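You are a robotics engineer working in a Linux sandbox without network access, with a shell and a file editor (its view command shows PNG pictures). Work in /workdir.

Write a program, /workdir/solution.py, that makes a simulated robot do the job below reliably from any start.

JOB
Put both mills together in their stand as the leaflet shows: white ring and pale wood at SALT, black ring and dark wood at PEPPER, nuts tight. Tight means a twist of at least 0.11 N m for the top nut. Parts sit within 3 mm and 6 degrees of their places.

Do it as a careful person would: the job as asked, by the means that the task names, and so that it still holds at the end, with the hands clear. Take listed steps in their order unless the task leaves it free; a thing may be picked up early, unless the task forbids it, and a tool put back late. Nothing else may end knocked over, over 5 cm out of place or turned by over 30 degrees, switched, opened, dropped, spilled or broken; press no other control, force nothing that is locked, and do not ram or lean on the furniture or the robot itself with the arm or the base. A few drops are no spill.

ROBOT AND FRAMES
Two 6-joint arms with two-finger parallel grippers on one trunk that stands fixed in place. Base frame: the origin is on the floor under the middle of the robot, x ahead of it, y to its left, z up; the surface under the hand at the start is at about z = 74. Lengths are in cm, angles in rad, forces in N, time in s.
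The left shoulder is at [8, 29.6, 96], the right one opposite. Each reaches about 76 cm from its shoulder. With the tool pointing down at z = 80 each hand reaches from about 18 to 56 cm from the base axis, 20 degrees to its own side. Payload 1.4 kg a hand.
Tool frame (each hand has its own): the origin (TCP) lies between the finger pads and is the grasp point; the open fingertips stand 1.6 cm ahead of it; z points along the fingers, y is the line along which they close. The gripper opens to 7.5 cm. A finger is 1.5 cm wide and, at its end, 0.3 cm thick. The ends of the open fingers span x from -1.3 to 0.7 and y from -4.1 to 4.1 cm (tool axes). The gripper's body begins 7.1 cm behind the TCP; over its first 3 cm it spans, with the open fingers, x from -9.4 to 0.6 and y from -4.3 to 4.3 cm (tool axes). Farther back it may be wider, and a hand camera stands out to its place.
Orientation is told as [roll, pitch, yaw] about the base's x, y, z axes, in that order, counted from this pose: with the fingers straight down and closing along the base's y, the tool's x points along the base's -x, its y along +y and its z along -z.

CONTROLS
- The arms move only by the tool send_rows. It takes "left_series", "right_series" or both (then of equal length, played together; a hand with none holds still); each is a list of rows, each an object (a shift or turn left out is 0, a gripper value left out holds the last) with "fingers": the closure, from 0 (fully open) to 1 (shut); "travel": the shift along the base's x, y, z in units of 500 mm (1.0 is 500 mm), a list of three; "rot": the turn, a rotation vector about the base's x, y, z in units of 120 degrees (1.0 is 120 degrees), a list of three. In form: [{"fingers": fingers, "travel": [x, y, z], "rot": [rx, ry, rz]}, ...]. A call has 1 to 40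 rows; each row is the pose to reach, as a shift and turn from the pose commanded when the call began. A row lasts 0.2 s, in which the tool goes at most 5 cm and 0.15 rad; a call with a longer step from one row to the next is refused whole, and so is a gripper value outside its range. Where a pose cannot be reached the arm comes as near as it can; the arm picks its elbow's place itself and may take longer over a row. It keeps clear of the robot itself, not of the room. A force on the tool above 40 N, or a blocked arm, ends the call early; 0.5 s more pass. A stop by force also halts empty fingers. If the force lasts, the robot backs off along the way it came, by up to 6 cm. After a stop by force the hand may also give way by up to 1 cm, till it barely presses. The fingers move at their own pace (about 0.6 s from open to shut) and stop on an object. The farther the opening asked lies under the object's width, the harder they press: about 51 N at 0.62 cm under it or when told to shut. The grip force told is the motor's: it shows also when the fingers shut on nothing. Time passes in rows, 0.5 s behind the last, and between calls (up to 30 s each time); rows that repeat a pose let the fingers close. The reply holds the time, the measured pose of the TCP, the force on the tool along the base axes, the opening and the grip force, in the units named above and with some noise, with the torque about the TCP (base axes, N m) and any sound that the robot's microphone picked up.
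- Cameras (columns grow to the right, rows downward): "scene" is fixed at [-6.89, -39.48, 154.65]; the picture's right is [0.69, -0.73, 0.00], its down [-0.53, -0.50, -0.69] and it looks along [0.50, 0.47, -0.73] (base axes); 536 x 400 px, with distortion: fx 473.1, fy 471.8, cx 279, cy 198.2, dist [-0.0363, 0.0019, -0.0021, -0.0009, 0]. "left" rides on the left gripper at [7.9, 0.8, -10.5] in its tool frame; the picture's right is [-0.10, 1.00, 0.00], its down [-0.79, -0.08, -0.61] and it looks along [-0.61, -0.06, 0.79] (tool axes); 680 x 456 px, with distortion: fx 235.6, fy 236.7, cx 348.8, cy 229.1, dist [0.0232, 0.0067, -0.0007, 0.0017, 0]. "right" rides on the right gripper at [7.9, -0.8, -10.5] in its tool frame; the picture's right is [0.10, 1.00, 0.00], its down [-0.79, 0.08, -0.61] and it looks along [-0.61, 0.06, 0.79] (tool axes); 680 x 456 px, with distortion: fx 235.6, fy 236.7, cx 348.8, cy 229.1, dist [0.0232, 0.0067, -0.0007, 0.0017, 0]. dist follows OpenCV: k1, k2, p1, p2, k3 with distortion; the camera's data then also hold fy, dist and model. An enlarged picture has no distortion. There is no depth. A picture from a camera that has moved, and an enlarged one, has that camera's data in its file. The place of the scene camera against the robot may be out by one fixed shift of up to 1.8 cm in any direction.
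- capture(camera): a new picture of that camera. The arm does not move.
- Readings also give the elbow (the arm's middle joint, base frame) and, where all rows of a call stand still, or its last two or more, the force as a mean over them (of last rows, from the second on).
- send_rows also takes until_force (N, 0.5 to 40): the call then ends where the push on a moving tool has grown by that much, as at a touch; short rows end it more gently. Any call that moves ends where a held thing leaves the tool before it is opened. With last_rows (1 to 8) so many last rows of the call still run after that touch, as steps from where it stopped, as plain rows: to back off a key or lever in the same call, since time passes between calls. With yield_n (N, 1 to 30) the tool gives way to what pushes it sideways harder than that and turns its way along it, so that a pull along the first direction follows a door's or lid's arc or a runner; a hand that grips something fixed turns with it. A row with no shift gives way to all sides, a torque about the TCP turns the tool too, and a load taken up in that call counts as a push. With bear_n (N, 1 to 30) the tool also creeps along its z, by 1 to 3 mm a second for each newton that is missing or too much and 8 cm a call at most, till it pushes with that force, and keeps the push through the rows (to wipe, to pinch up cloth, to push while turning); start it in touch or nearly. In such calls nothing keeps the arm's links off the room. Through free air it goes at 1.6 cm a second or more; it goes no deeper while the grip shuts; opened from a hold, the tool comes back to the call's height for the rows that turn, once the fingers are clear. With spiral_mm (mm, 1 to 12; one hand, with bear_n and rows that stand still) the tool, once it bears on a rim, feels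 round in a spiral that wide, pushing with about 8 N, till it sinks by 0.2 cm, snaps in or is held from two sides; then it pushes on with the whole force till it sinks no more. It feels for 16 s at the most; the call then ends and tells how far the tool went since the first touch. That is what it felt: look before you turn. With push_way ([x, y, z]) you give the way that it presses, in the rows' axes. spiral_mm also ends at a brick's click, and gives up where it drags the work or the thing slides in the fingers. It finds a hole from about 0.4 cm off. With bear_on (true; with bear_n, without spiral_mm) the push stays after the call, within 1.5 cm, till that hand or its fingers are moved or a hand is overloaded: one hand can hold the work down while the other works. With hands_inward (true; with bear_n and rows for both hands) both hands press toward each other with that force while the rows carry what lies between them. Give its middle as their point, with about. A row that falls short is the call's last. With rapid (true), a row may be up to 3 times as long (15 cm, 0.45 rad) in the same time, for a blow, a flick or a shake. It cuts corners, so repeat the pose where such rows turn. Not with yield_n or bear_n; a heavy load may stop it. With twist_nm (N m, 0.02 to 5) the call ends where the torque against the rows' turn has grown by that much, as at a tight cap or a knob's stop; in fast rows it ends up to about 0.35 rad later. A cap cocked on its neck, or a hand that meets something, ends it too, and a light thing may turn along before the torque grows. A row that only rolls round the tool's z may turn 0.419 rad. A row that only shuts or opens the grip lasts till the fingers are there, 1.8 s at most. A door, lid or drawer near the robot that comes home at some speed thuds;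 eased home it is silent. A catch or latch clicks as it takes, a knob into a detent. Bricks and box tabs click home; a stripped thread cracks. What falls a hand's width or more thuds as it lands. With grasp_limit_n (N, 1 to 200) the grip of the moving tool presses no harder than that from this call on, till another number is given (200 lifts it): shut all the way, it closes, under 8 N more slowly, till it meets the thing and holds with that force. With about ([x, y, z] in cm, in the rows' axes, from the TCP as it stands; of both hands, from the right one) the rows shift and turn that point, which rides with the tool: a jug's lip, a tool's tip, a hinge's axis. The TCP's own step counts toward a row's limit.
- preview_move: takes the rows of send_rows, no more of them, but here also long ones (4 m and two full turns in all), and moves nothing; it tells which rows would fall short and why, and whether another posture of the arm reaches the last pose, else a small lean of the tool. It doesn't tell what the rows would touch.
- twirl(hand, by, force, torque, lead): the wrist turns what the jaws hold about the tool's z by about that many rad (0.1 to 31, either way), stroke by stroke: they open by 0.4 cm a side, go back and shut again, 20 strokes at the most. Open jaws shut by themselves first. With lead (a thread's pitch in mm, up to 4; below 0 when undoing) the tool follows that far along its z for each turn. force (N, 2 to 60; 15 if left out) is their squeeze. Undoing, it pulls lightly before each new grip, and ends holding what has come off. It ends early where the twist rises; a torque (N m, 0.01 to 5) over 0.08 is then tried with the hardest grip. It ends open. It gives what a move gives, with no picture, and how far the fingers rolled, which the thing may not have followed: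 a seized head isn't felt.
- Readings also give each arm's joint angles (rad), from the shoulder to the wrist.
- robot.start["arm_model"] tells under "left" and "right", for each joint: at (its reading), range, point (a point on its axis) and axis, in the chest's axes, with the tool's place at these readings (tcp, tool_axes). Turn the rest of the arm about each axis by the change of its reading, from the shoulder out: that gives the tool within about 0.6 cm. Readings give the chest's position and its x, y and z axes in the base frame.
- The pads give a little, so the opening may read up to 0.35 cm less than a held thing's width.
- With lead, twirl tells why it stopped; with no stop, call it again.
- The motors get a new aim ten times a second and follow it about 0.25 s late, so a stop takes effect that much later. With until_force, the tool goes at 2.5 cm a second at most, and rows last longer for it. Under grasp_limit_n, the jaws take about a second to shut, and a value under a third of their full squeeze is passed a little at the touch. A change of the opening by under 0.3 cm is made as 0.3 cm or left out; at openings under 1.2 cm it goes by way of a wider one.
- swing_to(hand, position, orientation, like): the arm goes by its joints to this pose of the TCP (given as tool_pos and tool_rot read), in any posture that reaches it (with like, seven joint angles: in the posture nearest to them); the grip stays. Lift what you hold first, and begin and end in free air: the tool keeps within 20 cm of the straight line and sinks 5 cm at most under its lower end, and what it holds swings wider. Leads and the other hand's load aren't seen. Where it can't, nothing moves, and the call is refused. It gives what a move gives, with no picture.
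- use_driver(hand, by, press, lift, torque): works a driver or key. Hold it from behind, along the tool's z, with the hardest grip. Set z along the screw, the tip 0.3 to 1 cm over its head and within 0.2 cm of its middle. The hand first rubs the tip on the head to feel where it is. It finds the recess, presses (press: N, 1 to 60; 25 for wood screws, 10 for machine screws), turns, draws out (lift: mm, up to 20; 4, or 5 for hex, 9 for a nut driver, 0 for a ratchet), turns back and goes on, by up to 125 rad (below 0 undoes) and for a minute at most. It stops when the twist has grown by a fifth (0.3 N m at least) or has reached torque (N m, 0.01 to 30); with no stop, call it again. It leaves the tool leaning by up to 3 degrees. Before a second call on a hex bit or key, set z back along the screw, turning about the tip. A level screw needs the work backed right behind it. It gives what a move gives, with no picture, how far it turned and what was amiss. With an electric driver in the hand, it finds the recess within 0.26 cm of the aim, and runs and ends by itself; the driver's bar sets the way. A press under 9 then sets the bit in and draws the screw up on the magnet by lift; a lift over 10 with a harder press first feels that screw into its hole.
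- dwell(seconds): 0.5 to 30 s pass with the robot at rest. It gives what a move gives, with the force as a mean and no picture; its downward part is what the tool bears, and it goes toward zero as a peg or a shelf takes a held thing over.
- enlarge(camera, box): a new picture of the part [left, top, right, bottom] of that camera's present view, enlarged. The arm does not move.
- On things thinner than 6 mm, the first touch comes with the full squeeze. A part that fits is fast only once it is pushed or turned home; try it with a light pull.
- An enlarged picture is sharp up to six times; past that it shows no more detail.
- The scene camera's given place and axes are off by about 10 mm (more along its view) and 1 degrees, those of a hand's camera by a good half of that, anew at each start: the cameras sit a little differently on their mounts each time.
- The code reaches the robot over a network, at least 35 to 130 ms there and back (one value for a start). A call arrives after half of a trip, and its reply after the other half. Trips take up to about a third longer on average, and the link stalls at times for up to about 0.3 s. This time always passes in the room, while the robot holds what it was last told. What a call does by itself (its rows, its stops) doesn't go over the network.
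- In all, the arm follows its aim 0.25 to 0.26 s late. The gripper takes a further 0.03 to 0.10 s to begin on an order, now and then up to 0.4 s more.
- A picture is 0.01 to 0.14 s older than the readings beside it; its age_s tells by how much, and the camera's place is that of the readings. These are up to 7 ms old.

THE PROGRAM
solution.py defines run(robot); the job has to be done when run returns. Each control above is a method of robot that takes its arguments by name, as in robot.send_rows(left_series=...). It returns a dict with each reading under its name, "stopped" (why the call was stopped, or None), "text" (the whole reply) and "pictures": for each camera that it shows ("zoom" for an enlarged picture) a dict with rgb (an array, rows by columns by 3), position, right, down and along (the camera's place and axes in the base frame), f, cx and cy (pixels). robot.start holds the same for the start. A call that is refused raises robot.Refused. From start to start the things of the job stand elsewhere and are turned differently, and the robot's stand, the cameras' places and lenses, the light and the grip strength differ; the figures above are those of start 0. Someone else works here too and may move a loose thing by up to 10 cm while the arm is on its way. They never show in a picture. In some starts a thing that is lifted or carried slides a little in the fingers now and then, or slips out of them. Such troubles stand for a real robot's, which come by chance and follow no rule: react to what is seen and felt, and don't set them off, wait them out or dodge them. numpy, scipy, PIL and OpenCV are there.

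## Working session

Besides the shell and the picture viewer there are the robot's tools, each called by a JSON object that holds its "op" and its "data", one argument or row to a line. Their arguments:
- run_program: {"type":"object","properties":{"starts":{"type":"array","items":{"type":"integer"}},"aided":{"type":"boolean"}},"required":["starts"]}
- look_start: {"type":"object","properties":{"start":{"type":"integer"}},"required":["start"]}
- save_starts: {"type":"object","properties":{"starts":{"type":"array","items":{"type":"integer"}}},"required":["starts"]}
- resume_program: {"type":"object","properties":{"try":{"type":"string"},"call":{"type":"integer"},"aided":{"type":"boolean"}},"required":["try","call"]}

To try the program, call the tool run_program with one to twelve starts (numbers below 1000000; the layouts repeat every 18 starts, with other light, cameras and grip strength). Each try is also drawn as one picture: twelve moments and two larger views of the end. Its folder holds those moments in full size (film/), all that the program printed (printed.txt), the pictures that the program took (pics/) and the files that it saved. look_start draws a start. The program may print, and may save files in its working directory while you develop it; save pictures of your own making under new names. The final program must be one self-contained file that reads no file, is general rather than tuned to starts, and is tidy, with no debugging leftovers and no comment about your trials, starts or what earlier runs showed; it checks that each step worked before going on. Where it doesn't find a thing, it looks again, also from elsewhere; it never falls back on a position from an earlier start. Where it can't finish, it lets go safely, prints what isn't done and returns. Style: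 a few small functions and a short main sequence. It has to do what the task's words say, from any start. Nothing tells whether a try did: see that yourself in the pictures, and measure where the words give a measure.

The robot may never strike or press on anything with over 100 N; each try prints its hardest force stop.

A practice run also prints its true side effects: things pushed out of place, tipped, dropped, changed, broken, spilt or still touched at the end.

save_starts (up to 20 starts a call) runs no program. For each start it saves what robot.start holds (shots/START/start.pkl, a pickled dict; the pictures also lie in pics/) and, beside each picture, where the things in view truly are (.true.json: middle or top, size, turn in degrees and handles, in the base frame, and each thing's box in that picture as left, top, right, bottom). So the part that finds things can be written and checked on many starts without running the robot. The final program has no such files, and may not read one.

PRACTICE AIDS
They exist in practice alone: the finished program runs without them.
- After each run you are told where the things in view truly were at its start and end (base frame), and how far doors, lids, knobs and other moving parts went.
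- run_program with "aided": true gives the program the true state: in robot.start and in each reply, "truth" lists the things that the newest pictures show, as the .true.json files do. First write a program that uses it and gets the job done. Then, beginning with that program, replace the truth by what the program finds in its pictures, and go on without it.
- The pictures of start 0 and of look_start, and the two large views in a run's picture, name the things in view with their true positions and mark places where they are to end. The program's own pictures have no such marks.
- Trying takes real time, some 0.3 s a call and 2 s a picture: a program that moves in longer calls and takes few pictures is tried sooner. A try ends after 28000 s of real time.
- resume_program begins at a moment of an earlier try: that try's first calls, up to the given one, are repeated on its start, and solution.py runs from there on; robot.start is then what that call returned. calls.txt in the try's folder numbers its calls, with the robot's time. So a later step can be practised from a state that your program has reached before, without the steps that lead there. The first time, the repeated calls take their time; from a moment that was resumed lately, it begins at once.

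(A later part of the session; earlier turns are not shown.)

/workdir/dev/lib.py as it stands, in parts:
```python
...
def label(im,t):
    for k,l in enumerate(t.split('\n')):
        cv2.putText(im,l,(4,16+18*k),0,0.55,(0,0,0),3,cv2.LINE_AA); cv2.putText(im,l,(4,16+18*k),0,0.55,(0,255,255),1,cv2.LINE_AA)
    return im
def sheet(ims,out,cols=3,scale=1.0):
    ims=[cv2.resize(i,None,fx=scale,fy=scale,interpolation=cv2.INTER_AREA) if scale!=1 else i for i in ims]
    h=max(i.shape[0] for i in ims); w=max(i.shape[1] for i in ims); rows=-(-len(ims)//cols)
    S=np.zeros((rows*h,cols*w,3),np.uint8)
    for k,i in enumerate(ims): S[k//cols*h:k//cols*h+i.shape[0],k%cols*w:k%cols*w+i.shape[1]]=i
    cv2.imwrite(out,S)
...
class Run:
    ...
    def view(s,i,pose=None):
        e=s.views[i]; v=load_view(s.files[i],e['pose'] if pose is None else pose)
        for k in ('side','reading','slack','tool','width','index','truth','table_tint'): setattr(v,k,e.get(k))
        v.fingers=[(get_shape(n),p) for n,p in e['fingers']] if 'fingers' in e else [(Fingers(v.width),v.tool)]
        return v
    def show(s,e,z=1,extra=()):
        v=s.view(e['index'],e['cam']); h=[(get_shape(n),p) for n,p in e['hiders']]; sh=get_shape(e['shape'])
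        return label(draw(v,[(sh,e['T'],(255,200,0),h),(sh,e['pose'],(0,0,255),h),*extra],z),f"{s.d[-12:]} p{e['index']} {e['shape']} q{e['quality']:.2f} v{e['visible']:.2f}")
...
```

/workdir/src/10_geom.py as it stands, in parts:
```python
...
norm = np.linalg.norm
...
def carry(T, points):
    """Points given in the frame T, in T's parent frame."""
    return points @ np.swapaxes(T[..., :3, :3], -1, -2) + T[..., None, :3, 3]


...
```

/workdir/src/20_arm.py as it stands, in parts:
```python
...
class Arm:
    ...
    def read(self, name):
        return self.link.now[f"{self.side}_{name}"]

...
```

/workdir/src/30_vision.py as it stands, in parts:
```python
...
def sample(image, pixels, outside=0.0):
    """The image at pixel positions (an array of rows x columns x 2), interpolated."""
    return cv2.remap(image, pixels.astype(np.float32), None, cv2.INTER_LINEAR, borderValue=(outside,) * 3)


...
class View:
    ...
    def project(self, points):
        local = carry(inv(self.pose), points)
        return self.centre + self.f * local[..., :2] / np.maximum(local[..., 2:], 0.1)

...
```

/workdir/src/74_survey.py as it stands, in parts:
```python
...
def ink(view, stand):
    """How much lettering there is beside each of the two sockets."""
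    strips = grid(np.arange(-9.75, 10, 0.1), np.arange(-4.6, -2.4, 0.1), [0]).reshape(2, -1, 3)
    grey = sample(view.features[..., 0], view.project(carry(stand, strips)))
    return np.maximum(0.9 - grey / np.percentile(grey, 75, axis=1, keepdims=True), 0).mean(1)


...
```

```bash
cd /workdir && cat > dev/t_q.py <<'E'
"""quality distributions by step and kind"""
import re,glob,collections,numpy as np,sys
D=collections.defaultdict(list)
for f in [f for p in sys.argv[1:] for f in glob.glob(f'/workdir/runs/{p}_start*/log.txt')]:
    L=open(f).read().split('\n'); mode=None
    for i,l in enumerate(L):
        m=re.search(r' m \[[^]]*\] (\w+) q\[([^]]*)\]',l)
        if 'PICK' in l: mode='locate'
        if not m: continue
        q=[float(x) for x in m.group(2).split()]; nxt=L[i+1]
        tag='grip' if ' grip ' in nxt else 'gate' if ' gate ' in nxt else 'sits' if 'sits True' in nxt else 'gap' if ' gap ' in nxt else 'skip' if ' grip ' in L[min(i+2,len(L)-1)] and nxt[:18]==l[:18] else 'locate' if mode=='locate' and m.group(1)!='STAND' and 'sits' not in nxt else 'skip'
        if tag!='skip': D[tag,m.group(1)].append(max(q))
for k in sorted(D): print(*k,len(D[k]),'low',np.sort(D[k])[:9].round(2),'pct',np.percentile(D[k],[10,50]).round(2))
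E
python3 dev/t_q.py 017 018
```

```text
gap NUT 398 low [0.69 0.74 0.75 0.75 0.75 0.76 0.76 0.77 0.77] pct [0.82 0.89]
gate BARREL 32 low [0.89 0.92 0.94 0.94 0.94 0.94 0.94 0.95 0.95] pct [0.94 0.96]
gate HEAD 28 low [0.92 0.92 0.93 0.93 0.93 0.93 0.94 0.94 0.94] pct [0.93 0.96]
gate NUT 26 low [0.69 0.74 0.78 0.81 0.82 0.89 0.89 0.91 0.92] pct [0.8  0.94]
gate SPINDLE 78 low [0.76 0.77 0.78 0.78 0.78 0.78 0.79 0.79 0.79] pct [0.79 0.83]
grip BARREL 74 low [0.76 0.82 0.83 0.84 0.84 0.85 0.86 0.86 0.87] pct [0.86 0.94]
grip HEAD 58 low [0.79 0.82 0.83 0.85 0.86 0.87 0.88 0.88 0.89] pct [0.88 0.93]
grip NUT 52 low [0.71 0.73 0.74 0.78 0.82 0.84 0.86 0.86 0.86] pct [0.84 0.93]
grip RING 72 low [0.84 0.84 0.84 0.86 0.88 0.88 0.88 0.88 0.89] pct [0.88 0.96]
grip SPINDLE 95 low [0.67 0.73 0.74 0.77 0.78 0.78 0.78 0.79 0.79] pct [0.8  0.85]
locate BARREL 145 low [0.16 0.17 0.25 0.28 0.36 0.37 0.77 0.79 0.8 ] pct [0.83 0.9 ]
locate HEAD 132 low [0.13 0.17 0.26 0.26 0.27 0.27 0.27 0.29 0.48] pct [0.51 0.89]
locate NUT 120 low [0.13 0.16 0.18 0.21 0.21 0.21 0.27 0.3  0.33] pct [0.47 0.81]
locate RING 133 low [0.06 0.09 0.14 0.15 0.15 0.18 0.38 0.38 0.83] pct [0.89 0.95]
locate SPINDLE 158 low [0.78 0.8  0.8  0.8  0.8  0.8  0.8  0.81 0.82] pct [0.82 0.86]
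sits BARREL 49 low [0.81 0.83 0.85 0.86 0.86 0.87 0.87 0.87 0.88] pct [0.87 0.91]
sits HEAD 41 low [0.8  0.82 0.85 0.88 0.89 0.9  0.91 0.91 0.91] pct [0.89 0.95]
sits NUT 54 low [0.77 0.78 0.78 0.79 0.8  0.81 0.81 0.82 0.82] pct [0.81 0.9 ]
sits RING 52 low [0.82 0.83 0.86 0.86 0.87 0.87 0.87 0.87 0.87] pct [0.87 0.89]
sits SPINDLE 46 low [0.76 0.78 0.78 0.78 0.78 0.78 0.79 0.79 0.79] pct [0.78 0.83]
```

```bash
cd /workdir && cat > /tmp/q.py <<'E'
exec(open('/workdir/dev/lib.py').read())
ims=[]
for d in sorted(glob.glob('/workdir/runs/01[789]_start*')):
    r=Run(d); F=[f for f in r.fits if f['shape']=='STAND'][:3]; v=r.view(F[0]['index'],F[0]['cam'])
    later=[f['quality'] for f in r.fits if f['shape']=='STAND'][4:36:2]
    print(d[-12:],v.side,'dist %.0f'%norm(v.eye-F[0]['pose'][:3,3]),[(round(float(f['quality']),2),ink(v,f['pose']).round(3).tolist()) for f in F],'later min %.2f med %.2f'%(min(later),np.median(later)))
    if d.endswith('start12'): ims=[r.show(f) for f in F]
sheet(ims,'/workdir/tmp/a.png',3,.75)
E
python3 /tmp/q.py
```

```text
s/017_start0 left dist 46 [(0.95, [0.06700000166893005, 0.07599999755620956]), (0.95, [0.06700000166893005, 0.07599999755620956]), (0.8, [0.0, 0.0])] later min 0.94 med 0.99
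/017_start13 right dist 41 [(0.94, [0.0689999982714653, 0.07900000363588333]), (0.94, [0.0689999982714653, 0.07900000363588333]), (0.77, [0.0, 0.0])] later min 0.93 med 0.99
/017_start14 left dist 40 [(0.81, [0.0, 0.0]), (0.81, [0.0, 0.0]), (0.99, [0.07100000232458115, 0.07100000232458115])] later min 0.93 med 0.99
s/017_start2 left dist 38 [(0.77, [0.0, 0.0]), (0.77, [0.0, 0.0]), (0.96, [0.07400000095367432, 0.08699999749660492])] later min 0.95 med 0.99
s/017_start4 left dist 39 [(0.8, [0.0, 0.0]), (0.8, [0.0, 0.0]), (0.99, [0.07800000160932541, 0.08500000089406967])] later min 0.10 med 0.99
s/017_start5 left dist 42 [(0.84, [0.07400000095367432, 0.0860000029206276]), (0.84, [0.07400000095367432, 0.0860000029206276]), (0.68, [0.02800000086426735, 0.0])] later min 0.84 med 0.99
s/017_start8 right dist 48 [(0.71, [0.3400000035762787, 0.1379999965429306]), (0.7, [0.3400000035762787, 0.1379999965429306]), (0.89, [0.23499999940395355, 0.06199999898672104])] later min 0.08 med 0.98
s/017_start9 left dist 42 [(0.74, [0.03799999877810478, 0.0]), (0.75, [0.03799999877810478, 0.0]), (0.93, [0.0729999989271164, 0.17499999701976776])] later min 0.84 med 0.99
s/018_start1 left dist 46 [(0.87, [0.19900000095367432, 0.1080000028014183]), (0.88, [0.19900000095367432, 0.1080000028014183]), (0.68, [0.0, 0.0])] later min 0.89 med 0.99
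/018_start10 left dist 45 [(0.81, [0.0, 0.0]), (0.81, [0.0, 0.0]), (0.99, [0.0729999989271164, 0.0729999989271164])] later min 0.94 med 0.99
/018_start11 left dist 46 [(0.66, [0.14000000059604645, 0.0]), (0.66, [0.14000000059604645, 0.0]), (0.84, [0.06499999761581421, 0.15399999916553497])] later min 0.82 med 0.99
/018_start12 left dist 44 [(0.82, [0.10400000214576721, 0.06199999898672104]), (0.82, [0.10400000214576721, 0.06199999898672104]), (0.68, [0.4410000145435333, 0.0])] later min 0.73 med 0.80
/018_start15 left dist 45 [(0.87, [0.06300000101327896, 0.07999999821186066]), (0.86, [0.06300000101327896, 0.07999999821186066]), (0.65, [0.2199999988079071, 0.1379999965429306])] later min 0.75 med 0.99
/018_start16 right dist 47 [(0.75, [0.0, 0.1850000023841858]), (0.74, [0.0, 0.1850000023841858]), (0.81, [0.12200000137090683, 0.09399999678134918])] later min 0.81 med 0.99
/018_start17 right dist 43 [(0.88, [0.06800000369548798, 0.06599999964237213]), (0.88, [0.06800000369548798, 0.06599999964237213]), (0.67, [0.289000004529953, 0.19699999690055847])] later min 0.94 med 0.99
/018_start22 left dist 49 [(0.51, [0.4189999997615814, 0.0]), (0.51, [0.4180000126361847, 0.0]), (0.6, [0.06800000369548798, 0.36899998784065247])] later min 0.80 med 0.99
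s/018_start3 left dist 46 [(0.79, [0.0, 0.0]), (0.79, [0.0, 0.0]), (0.99, [0.07800000160932541, 0.07999999821186066])] later min 0.77 med 0.97
/018_start31 right dist 40 [(0.94, [0.07400000095367432, 0.08399999886751175]), (0.94, [0.07400000095367432, 0.08500000089406967]), (0.78, [0.0, 0.0])] later min 0.96 med 0.99
s/018_start6 left dist 48 [(0.77, [0.11100000143051147, 0.003000000026077032]), (0.77, [0.11100000143051147, 0.003000000026077032]), (0.67, [0.0, 0.19300000369548798])] later min 0.88 med 0.99
s/018_start7 left dist 48 [(0.64, [0.2770000100135803, 0.0]), (0.64, [0.2770000100135803, 0.0]), (0.77, [0.07599999755620956, 0.289000004529953])] later min 0.05 med 0.99
/019_start11 left dist 46 [(0.66, [0.14100000262260437, 0.0]), (0.66, [0.14100000262260437, 0.0]), (0.84, [0.06400000303983688, 0.15299999713897705])] later min 0.81 med 0.99
```

View /workdir/tmp/a.png

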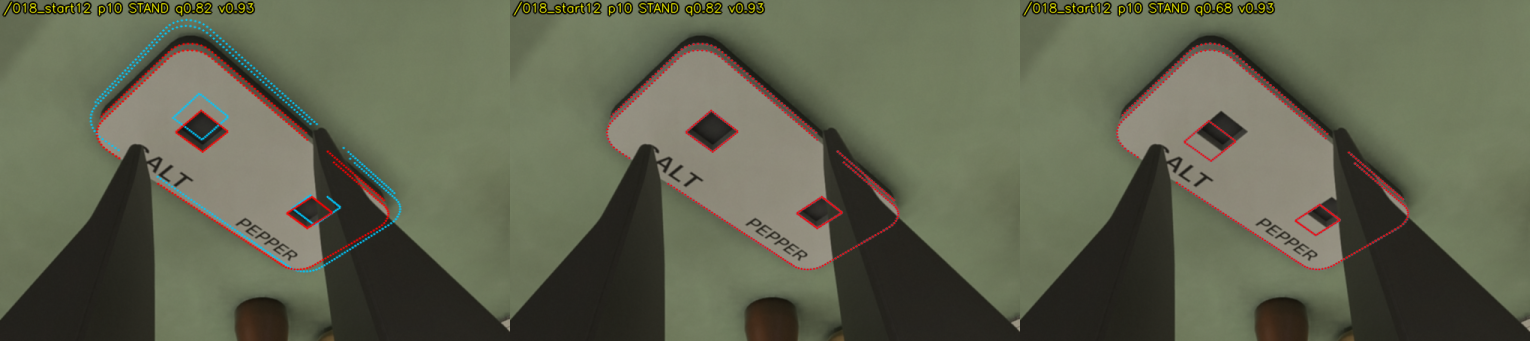

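```bash
cd /workdir && grep -h "CAL stand" runs/01[78]_start*/log.txt | awk '{print}' | sed -E 's/.*CAL stand//' | cut -c1-110; cat > /tmp/q.py <<'E'
exec(open('/workdir/dev/lib.py').read())
ims=[]; done=set()
for d in sorted(glob.glob('/workdir/runs/01[78]_start*')):
    r=Run(d); F=[f for f in r.fits if f['shape']=='STAND'][4:36:2]; f=max(F,key=lambda f:f['quality']+f['visible']); v=r.view(f['index'],f['cam'])
    P=np.dstack([*np.meshgrid(np.arange(-12,12,.07),np.arange(6,-6,-.07)),]); P=np.dstack([P,np.zeros(P.shape[:2])])
    im=sample(v.rgb,v.project(carry(f['pose'],P))).astype(np.uint8)[:,:,::-1].copy(); ims.append(label(im,d[-11:]))
sheet(ims,'/workdir/tmp/a.png',4,1)
E
python3 /tmp/q.py
```

```text
 [53.21 17.05 76.  ] 95.1 salt [-5.8  0.6  0. ] truth ([53.9, 17.4, 75.0], 95.0)
 [ 46.53 -23.54  76.  ] 124.7 salt [-5.8  0.6  0. ] truth ([46.1, -23.1, 75.0], 125.0)
 [59.    4.07 76.  ] -93.1 salt [5.8 0.6 0. ] truth ([59.7, 3.6, 75.0], -93.0)
 [39.4   5.86 76.  ] -12.8 salt [-5.8  0.6  0. ] truth ([39.6, 5.8, 75.0], -13.0)
 [57.05  5.82 76.  ] -89.7 salt [-5.8  0.6  0. ] truth ([56.9, 5.7, 75.0], -90.0)
 [45.92  6.33 76.  ] 167.6 salt [-5.8  0.6  0. ] truth ([46.3, 6.1, 75.0], 168.0)
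 [54.    1.62 76.  ] -40.9 salt [-5.8  0.6  0. ] truth ([54.0, 2.2, 75.0], -41.0)
 [50.67 11.97 76.  ] -89.0 salt [-5.8  0.6  0. ] truth ([50.5, 11.2, 75.0], -89.0)
 [50.44  5.73 76.  ] 0.5 salt [5.8 0.6 0. ] truth ([50.3, 6.1, 75.0], 1.0)
 [51.48 20.84 76.  ] -80.7 salt [-5.8  0.6  0. ] truth ([51.7, 20.1, 75.0], -81.0)
 [55.71 13.19 76.  ] -100.5 salt [-5.8  0.6  0. ] truth ([56.4, 13.1, 75.0], -101.0)
 [45.62 -3.49 76.  ] 178.5 salt [5.8 0.6 0. ] truth ([45.0, -3.5, 75.0], -1.0)
 [50.21  3.6  76.  ] 173.5 salt [-5.8  0.6  0. ] truth ([50.4, 3.4, 75.0], 173.0)
 [52.96 -3.9  76.  ] -7.8 salt [5.8 0.6 0. ] truth ([53.4, -3.3, 75.0], -7.0)
 [49.12 -7.82 76.  ] 4.4 salt [-5.8  0.6  0. ] truth ([49.7, -7.2, 75.0], 5.0)
 [57.1   5.86 76.  ] -89.7 salt [5.8 0.6 0. ] truth ([56.9, 5.7, 75.0], -90.0)
 [55.7  17.27 76.  ] -11.1 salt [-5.8  0.6  0. ] truth ([55.3, 17.3, 75.0], -11.0)
 [ 46.5  -23.51  76.  ] 124.7 salt [-5.8  0.6  0. ] truth ([46.1, -23.1, 75.0], 125.0)
 [52.51  3.31 76.  ] 8.8 salt [-5.8  0.6  0. ] truth ([53.1, 3.9, 75.0], 9.0)
 [54.93  6.71 76.  ] -93.1 salt [-5.8  0.6  0. ] truth ([54.8, 6.5, 75.0], -93.0)
```

View /workdir/tmp/a.png

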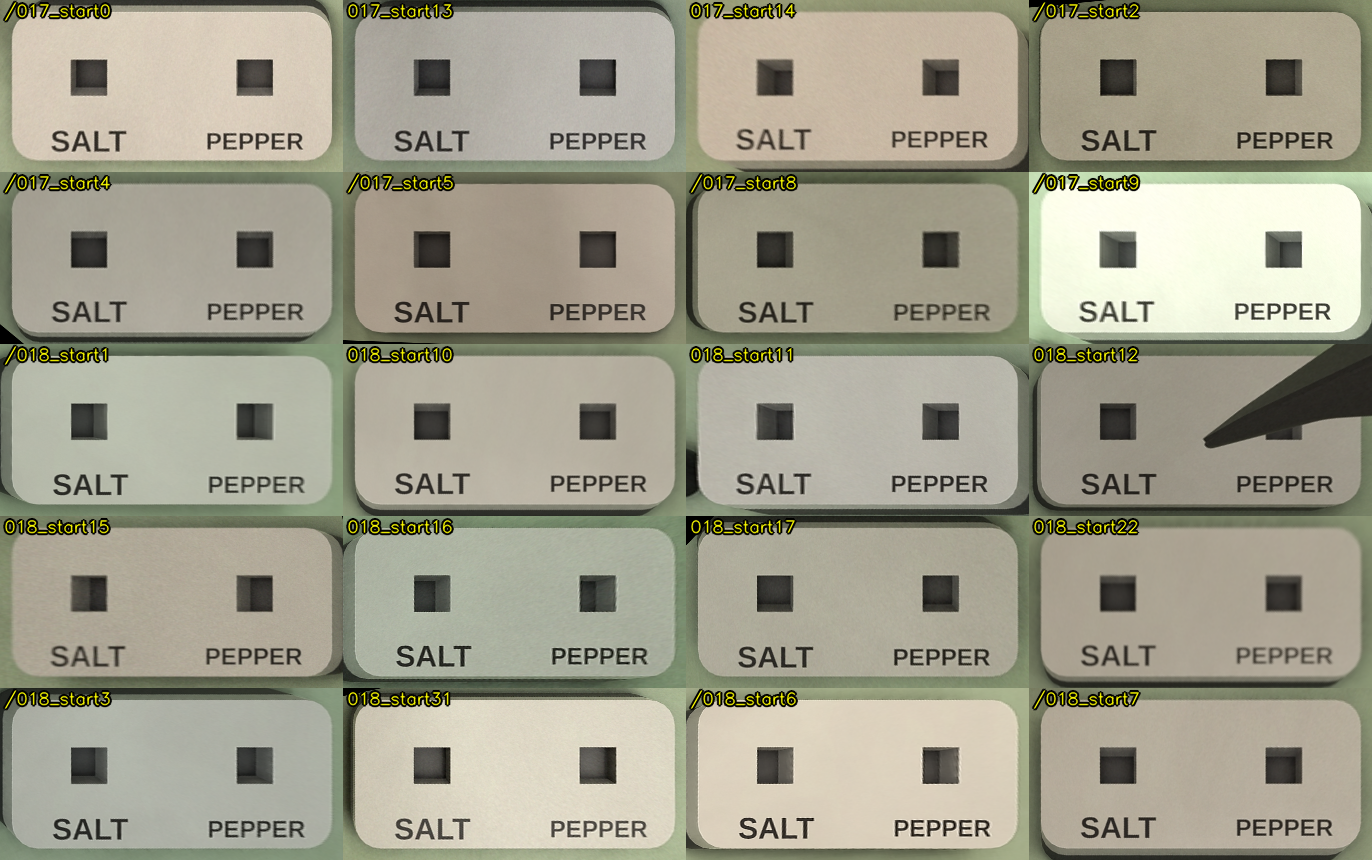

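```bash
cd /workdir; grep -h "   square \[" runs/01[78]_start*/log.txt | sed -E 's/.*square//' | python3 -c "
import sys
R=[]
for l in sys.stdin:
    a=eval(l); b=a[0]; o=[q for y,q in a if abs((y-b[0]+45)%90-45)>6]; R.append((b[1],max(o) if o else 0))
print(sorted(R)[:14], len(R), max(r[1] for r in R))"; grep -n -B3 "not made out" runs/01[78]_start*/log.txt | cut -c1-170 | grep -E "grip|TROUBLE"
```

```text
[(0.56, 0.38), (0.58, 0.26), (0.59, 0.3), (0.6, 0.18), (0.62, 0.29), (0.63, 0.16), (0.64, 0.23), (0.64, 0.33), (0.65, 0.21), (0.66, 0.19), (0.66, 0.33), (0.67, 0.23), (0.67, 0.27), (0.67, 0.28)] 41 0.41
runs/018_start12/log.txt-87-[ 281 p115  361.8]   grip    spindle foot [ 47.3  -31.9   76.02] ax [ 0.  -0.2] | err [-0.01 -0.14  0.02] z 76.0 tilt 1 yaw -115.0 myyaw 1.9 |
runs/018_start12/log.txt:89:[ 282 p116  361.8] TROUBLE the spindle's foot was not made out @ ['add_part', 'put_in', 'find_square']
runs/018_start7/log.txt-55-[ 146 p 69  218.6]   grip    spindle foot [ 29.63 -19.43  75.71] ax [ 0.3 -7.8] | err [0.04 0.13 0.84] z 74.7 tilt 1 yaw -32.0 myyaw 2.5 | w 0.
runs/018_start7/log.txt:57:[ 147 p 70  218.6] TROUBLE the spindle's foot was not made out @ ['add_part', 'put_in', 'find_square']
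```

```bash
cd /workdir && cat > /tmp/q.py <<'E'
exec(open('/workdir/dev/lib.py').read())
L=[]
for d in sorted(glob.glob('/workdir/runs/01[78]_start*')):
    r=Run(d); F=[f for f in r.fits if f['shape']=='FOOT']
    for i in {f['index'] for f in F}:
        f=max([f for f in F if f['index']==i],key=lambda f:f['quality']); L.append((f['quality'],r.show(f)))
L.sort(key=lambda x:x[0]); sheet([x[1] for x in L[:7]+L[-1:]],'/workdir/tmp/a.png',4,.56)
E
python3 /tmp/q.py
```

```text
(no output)
```

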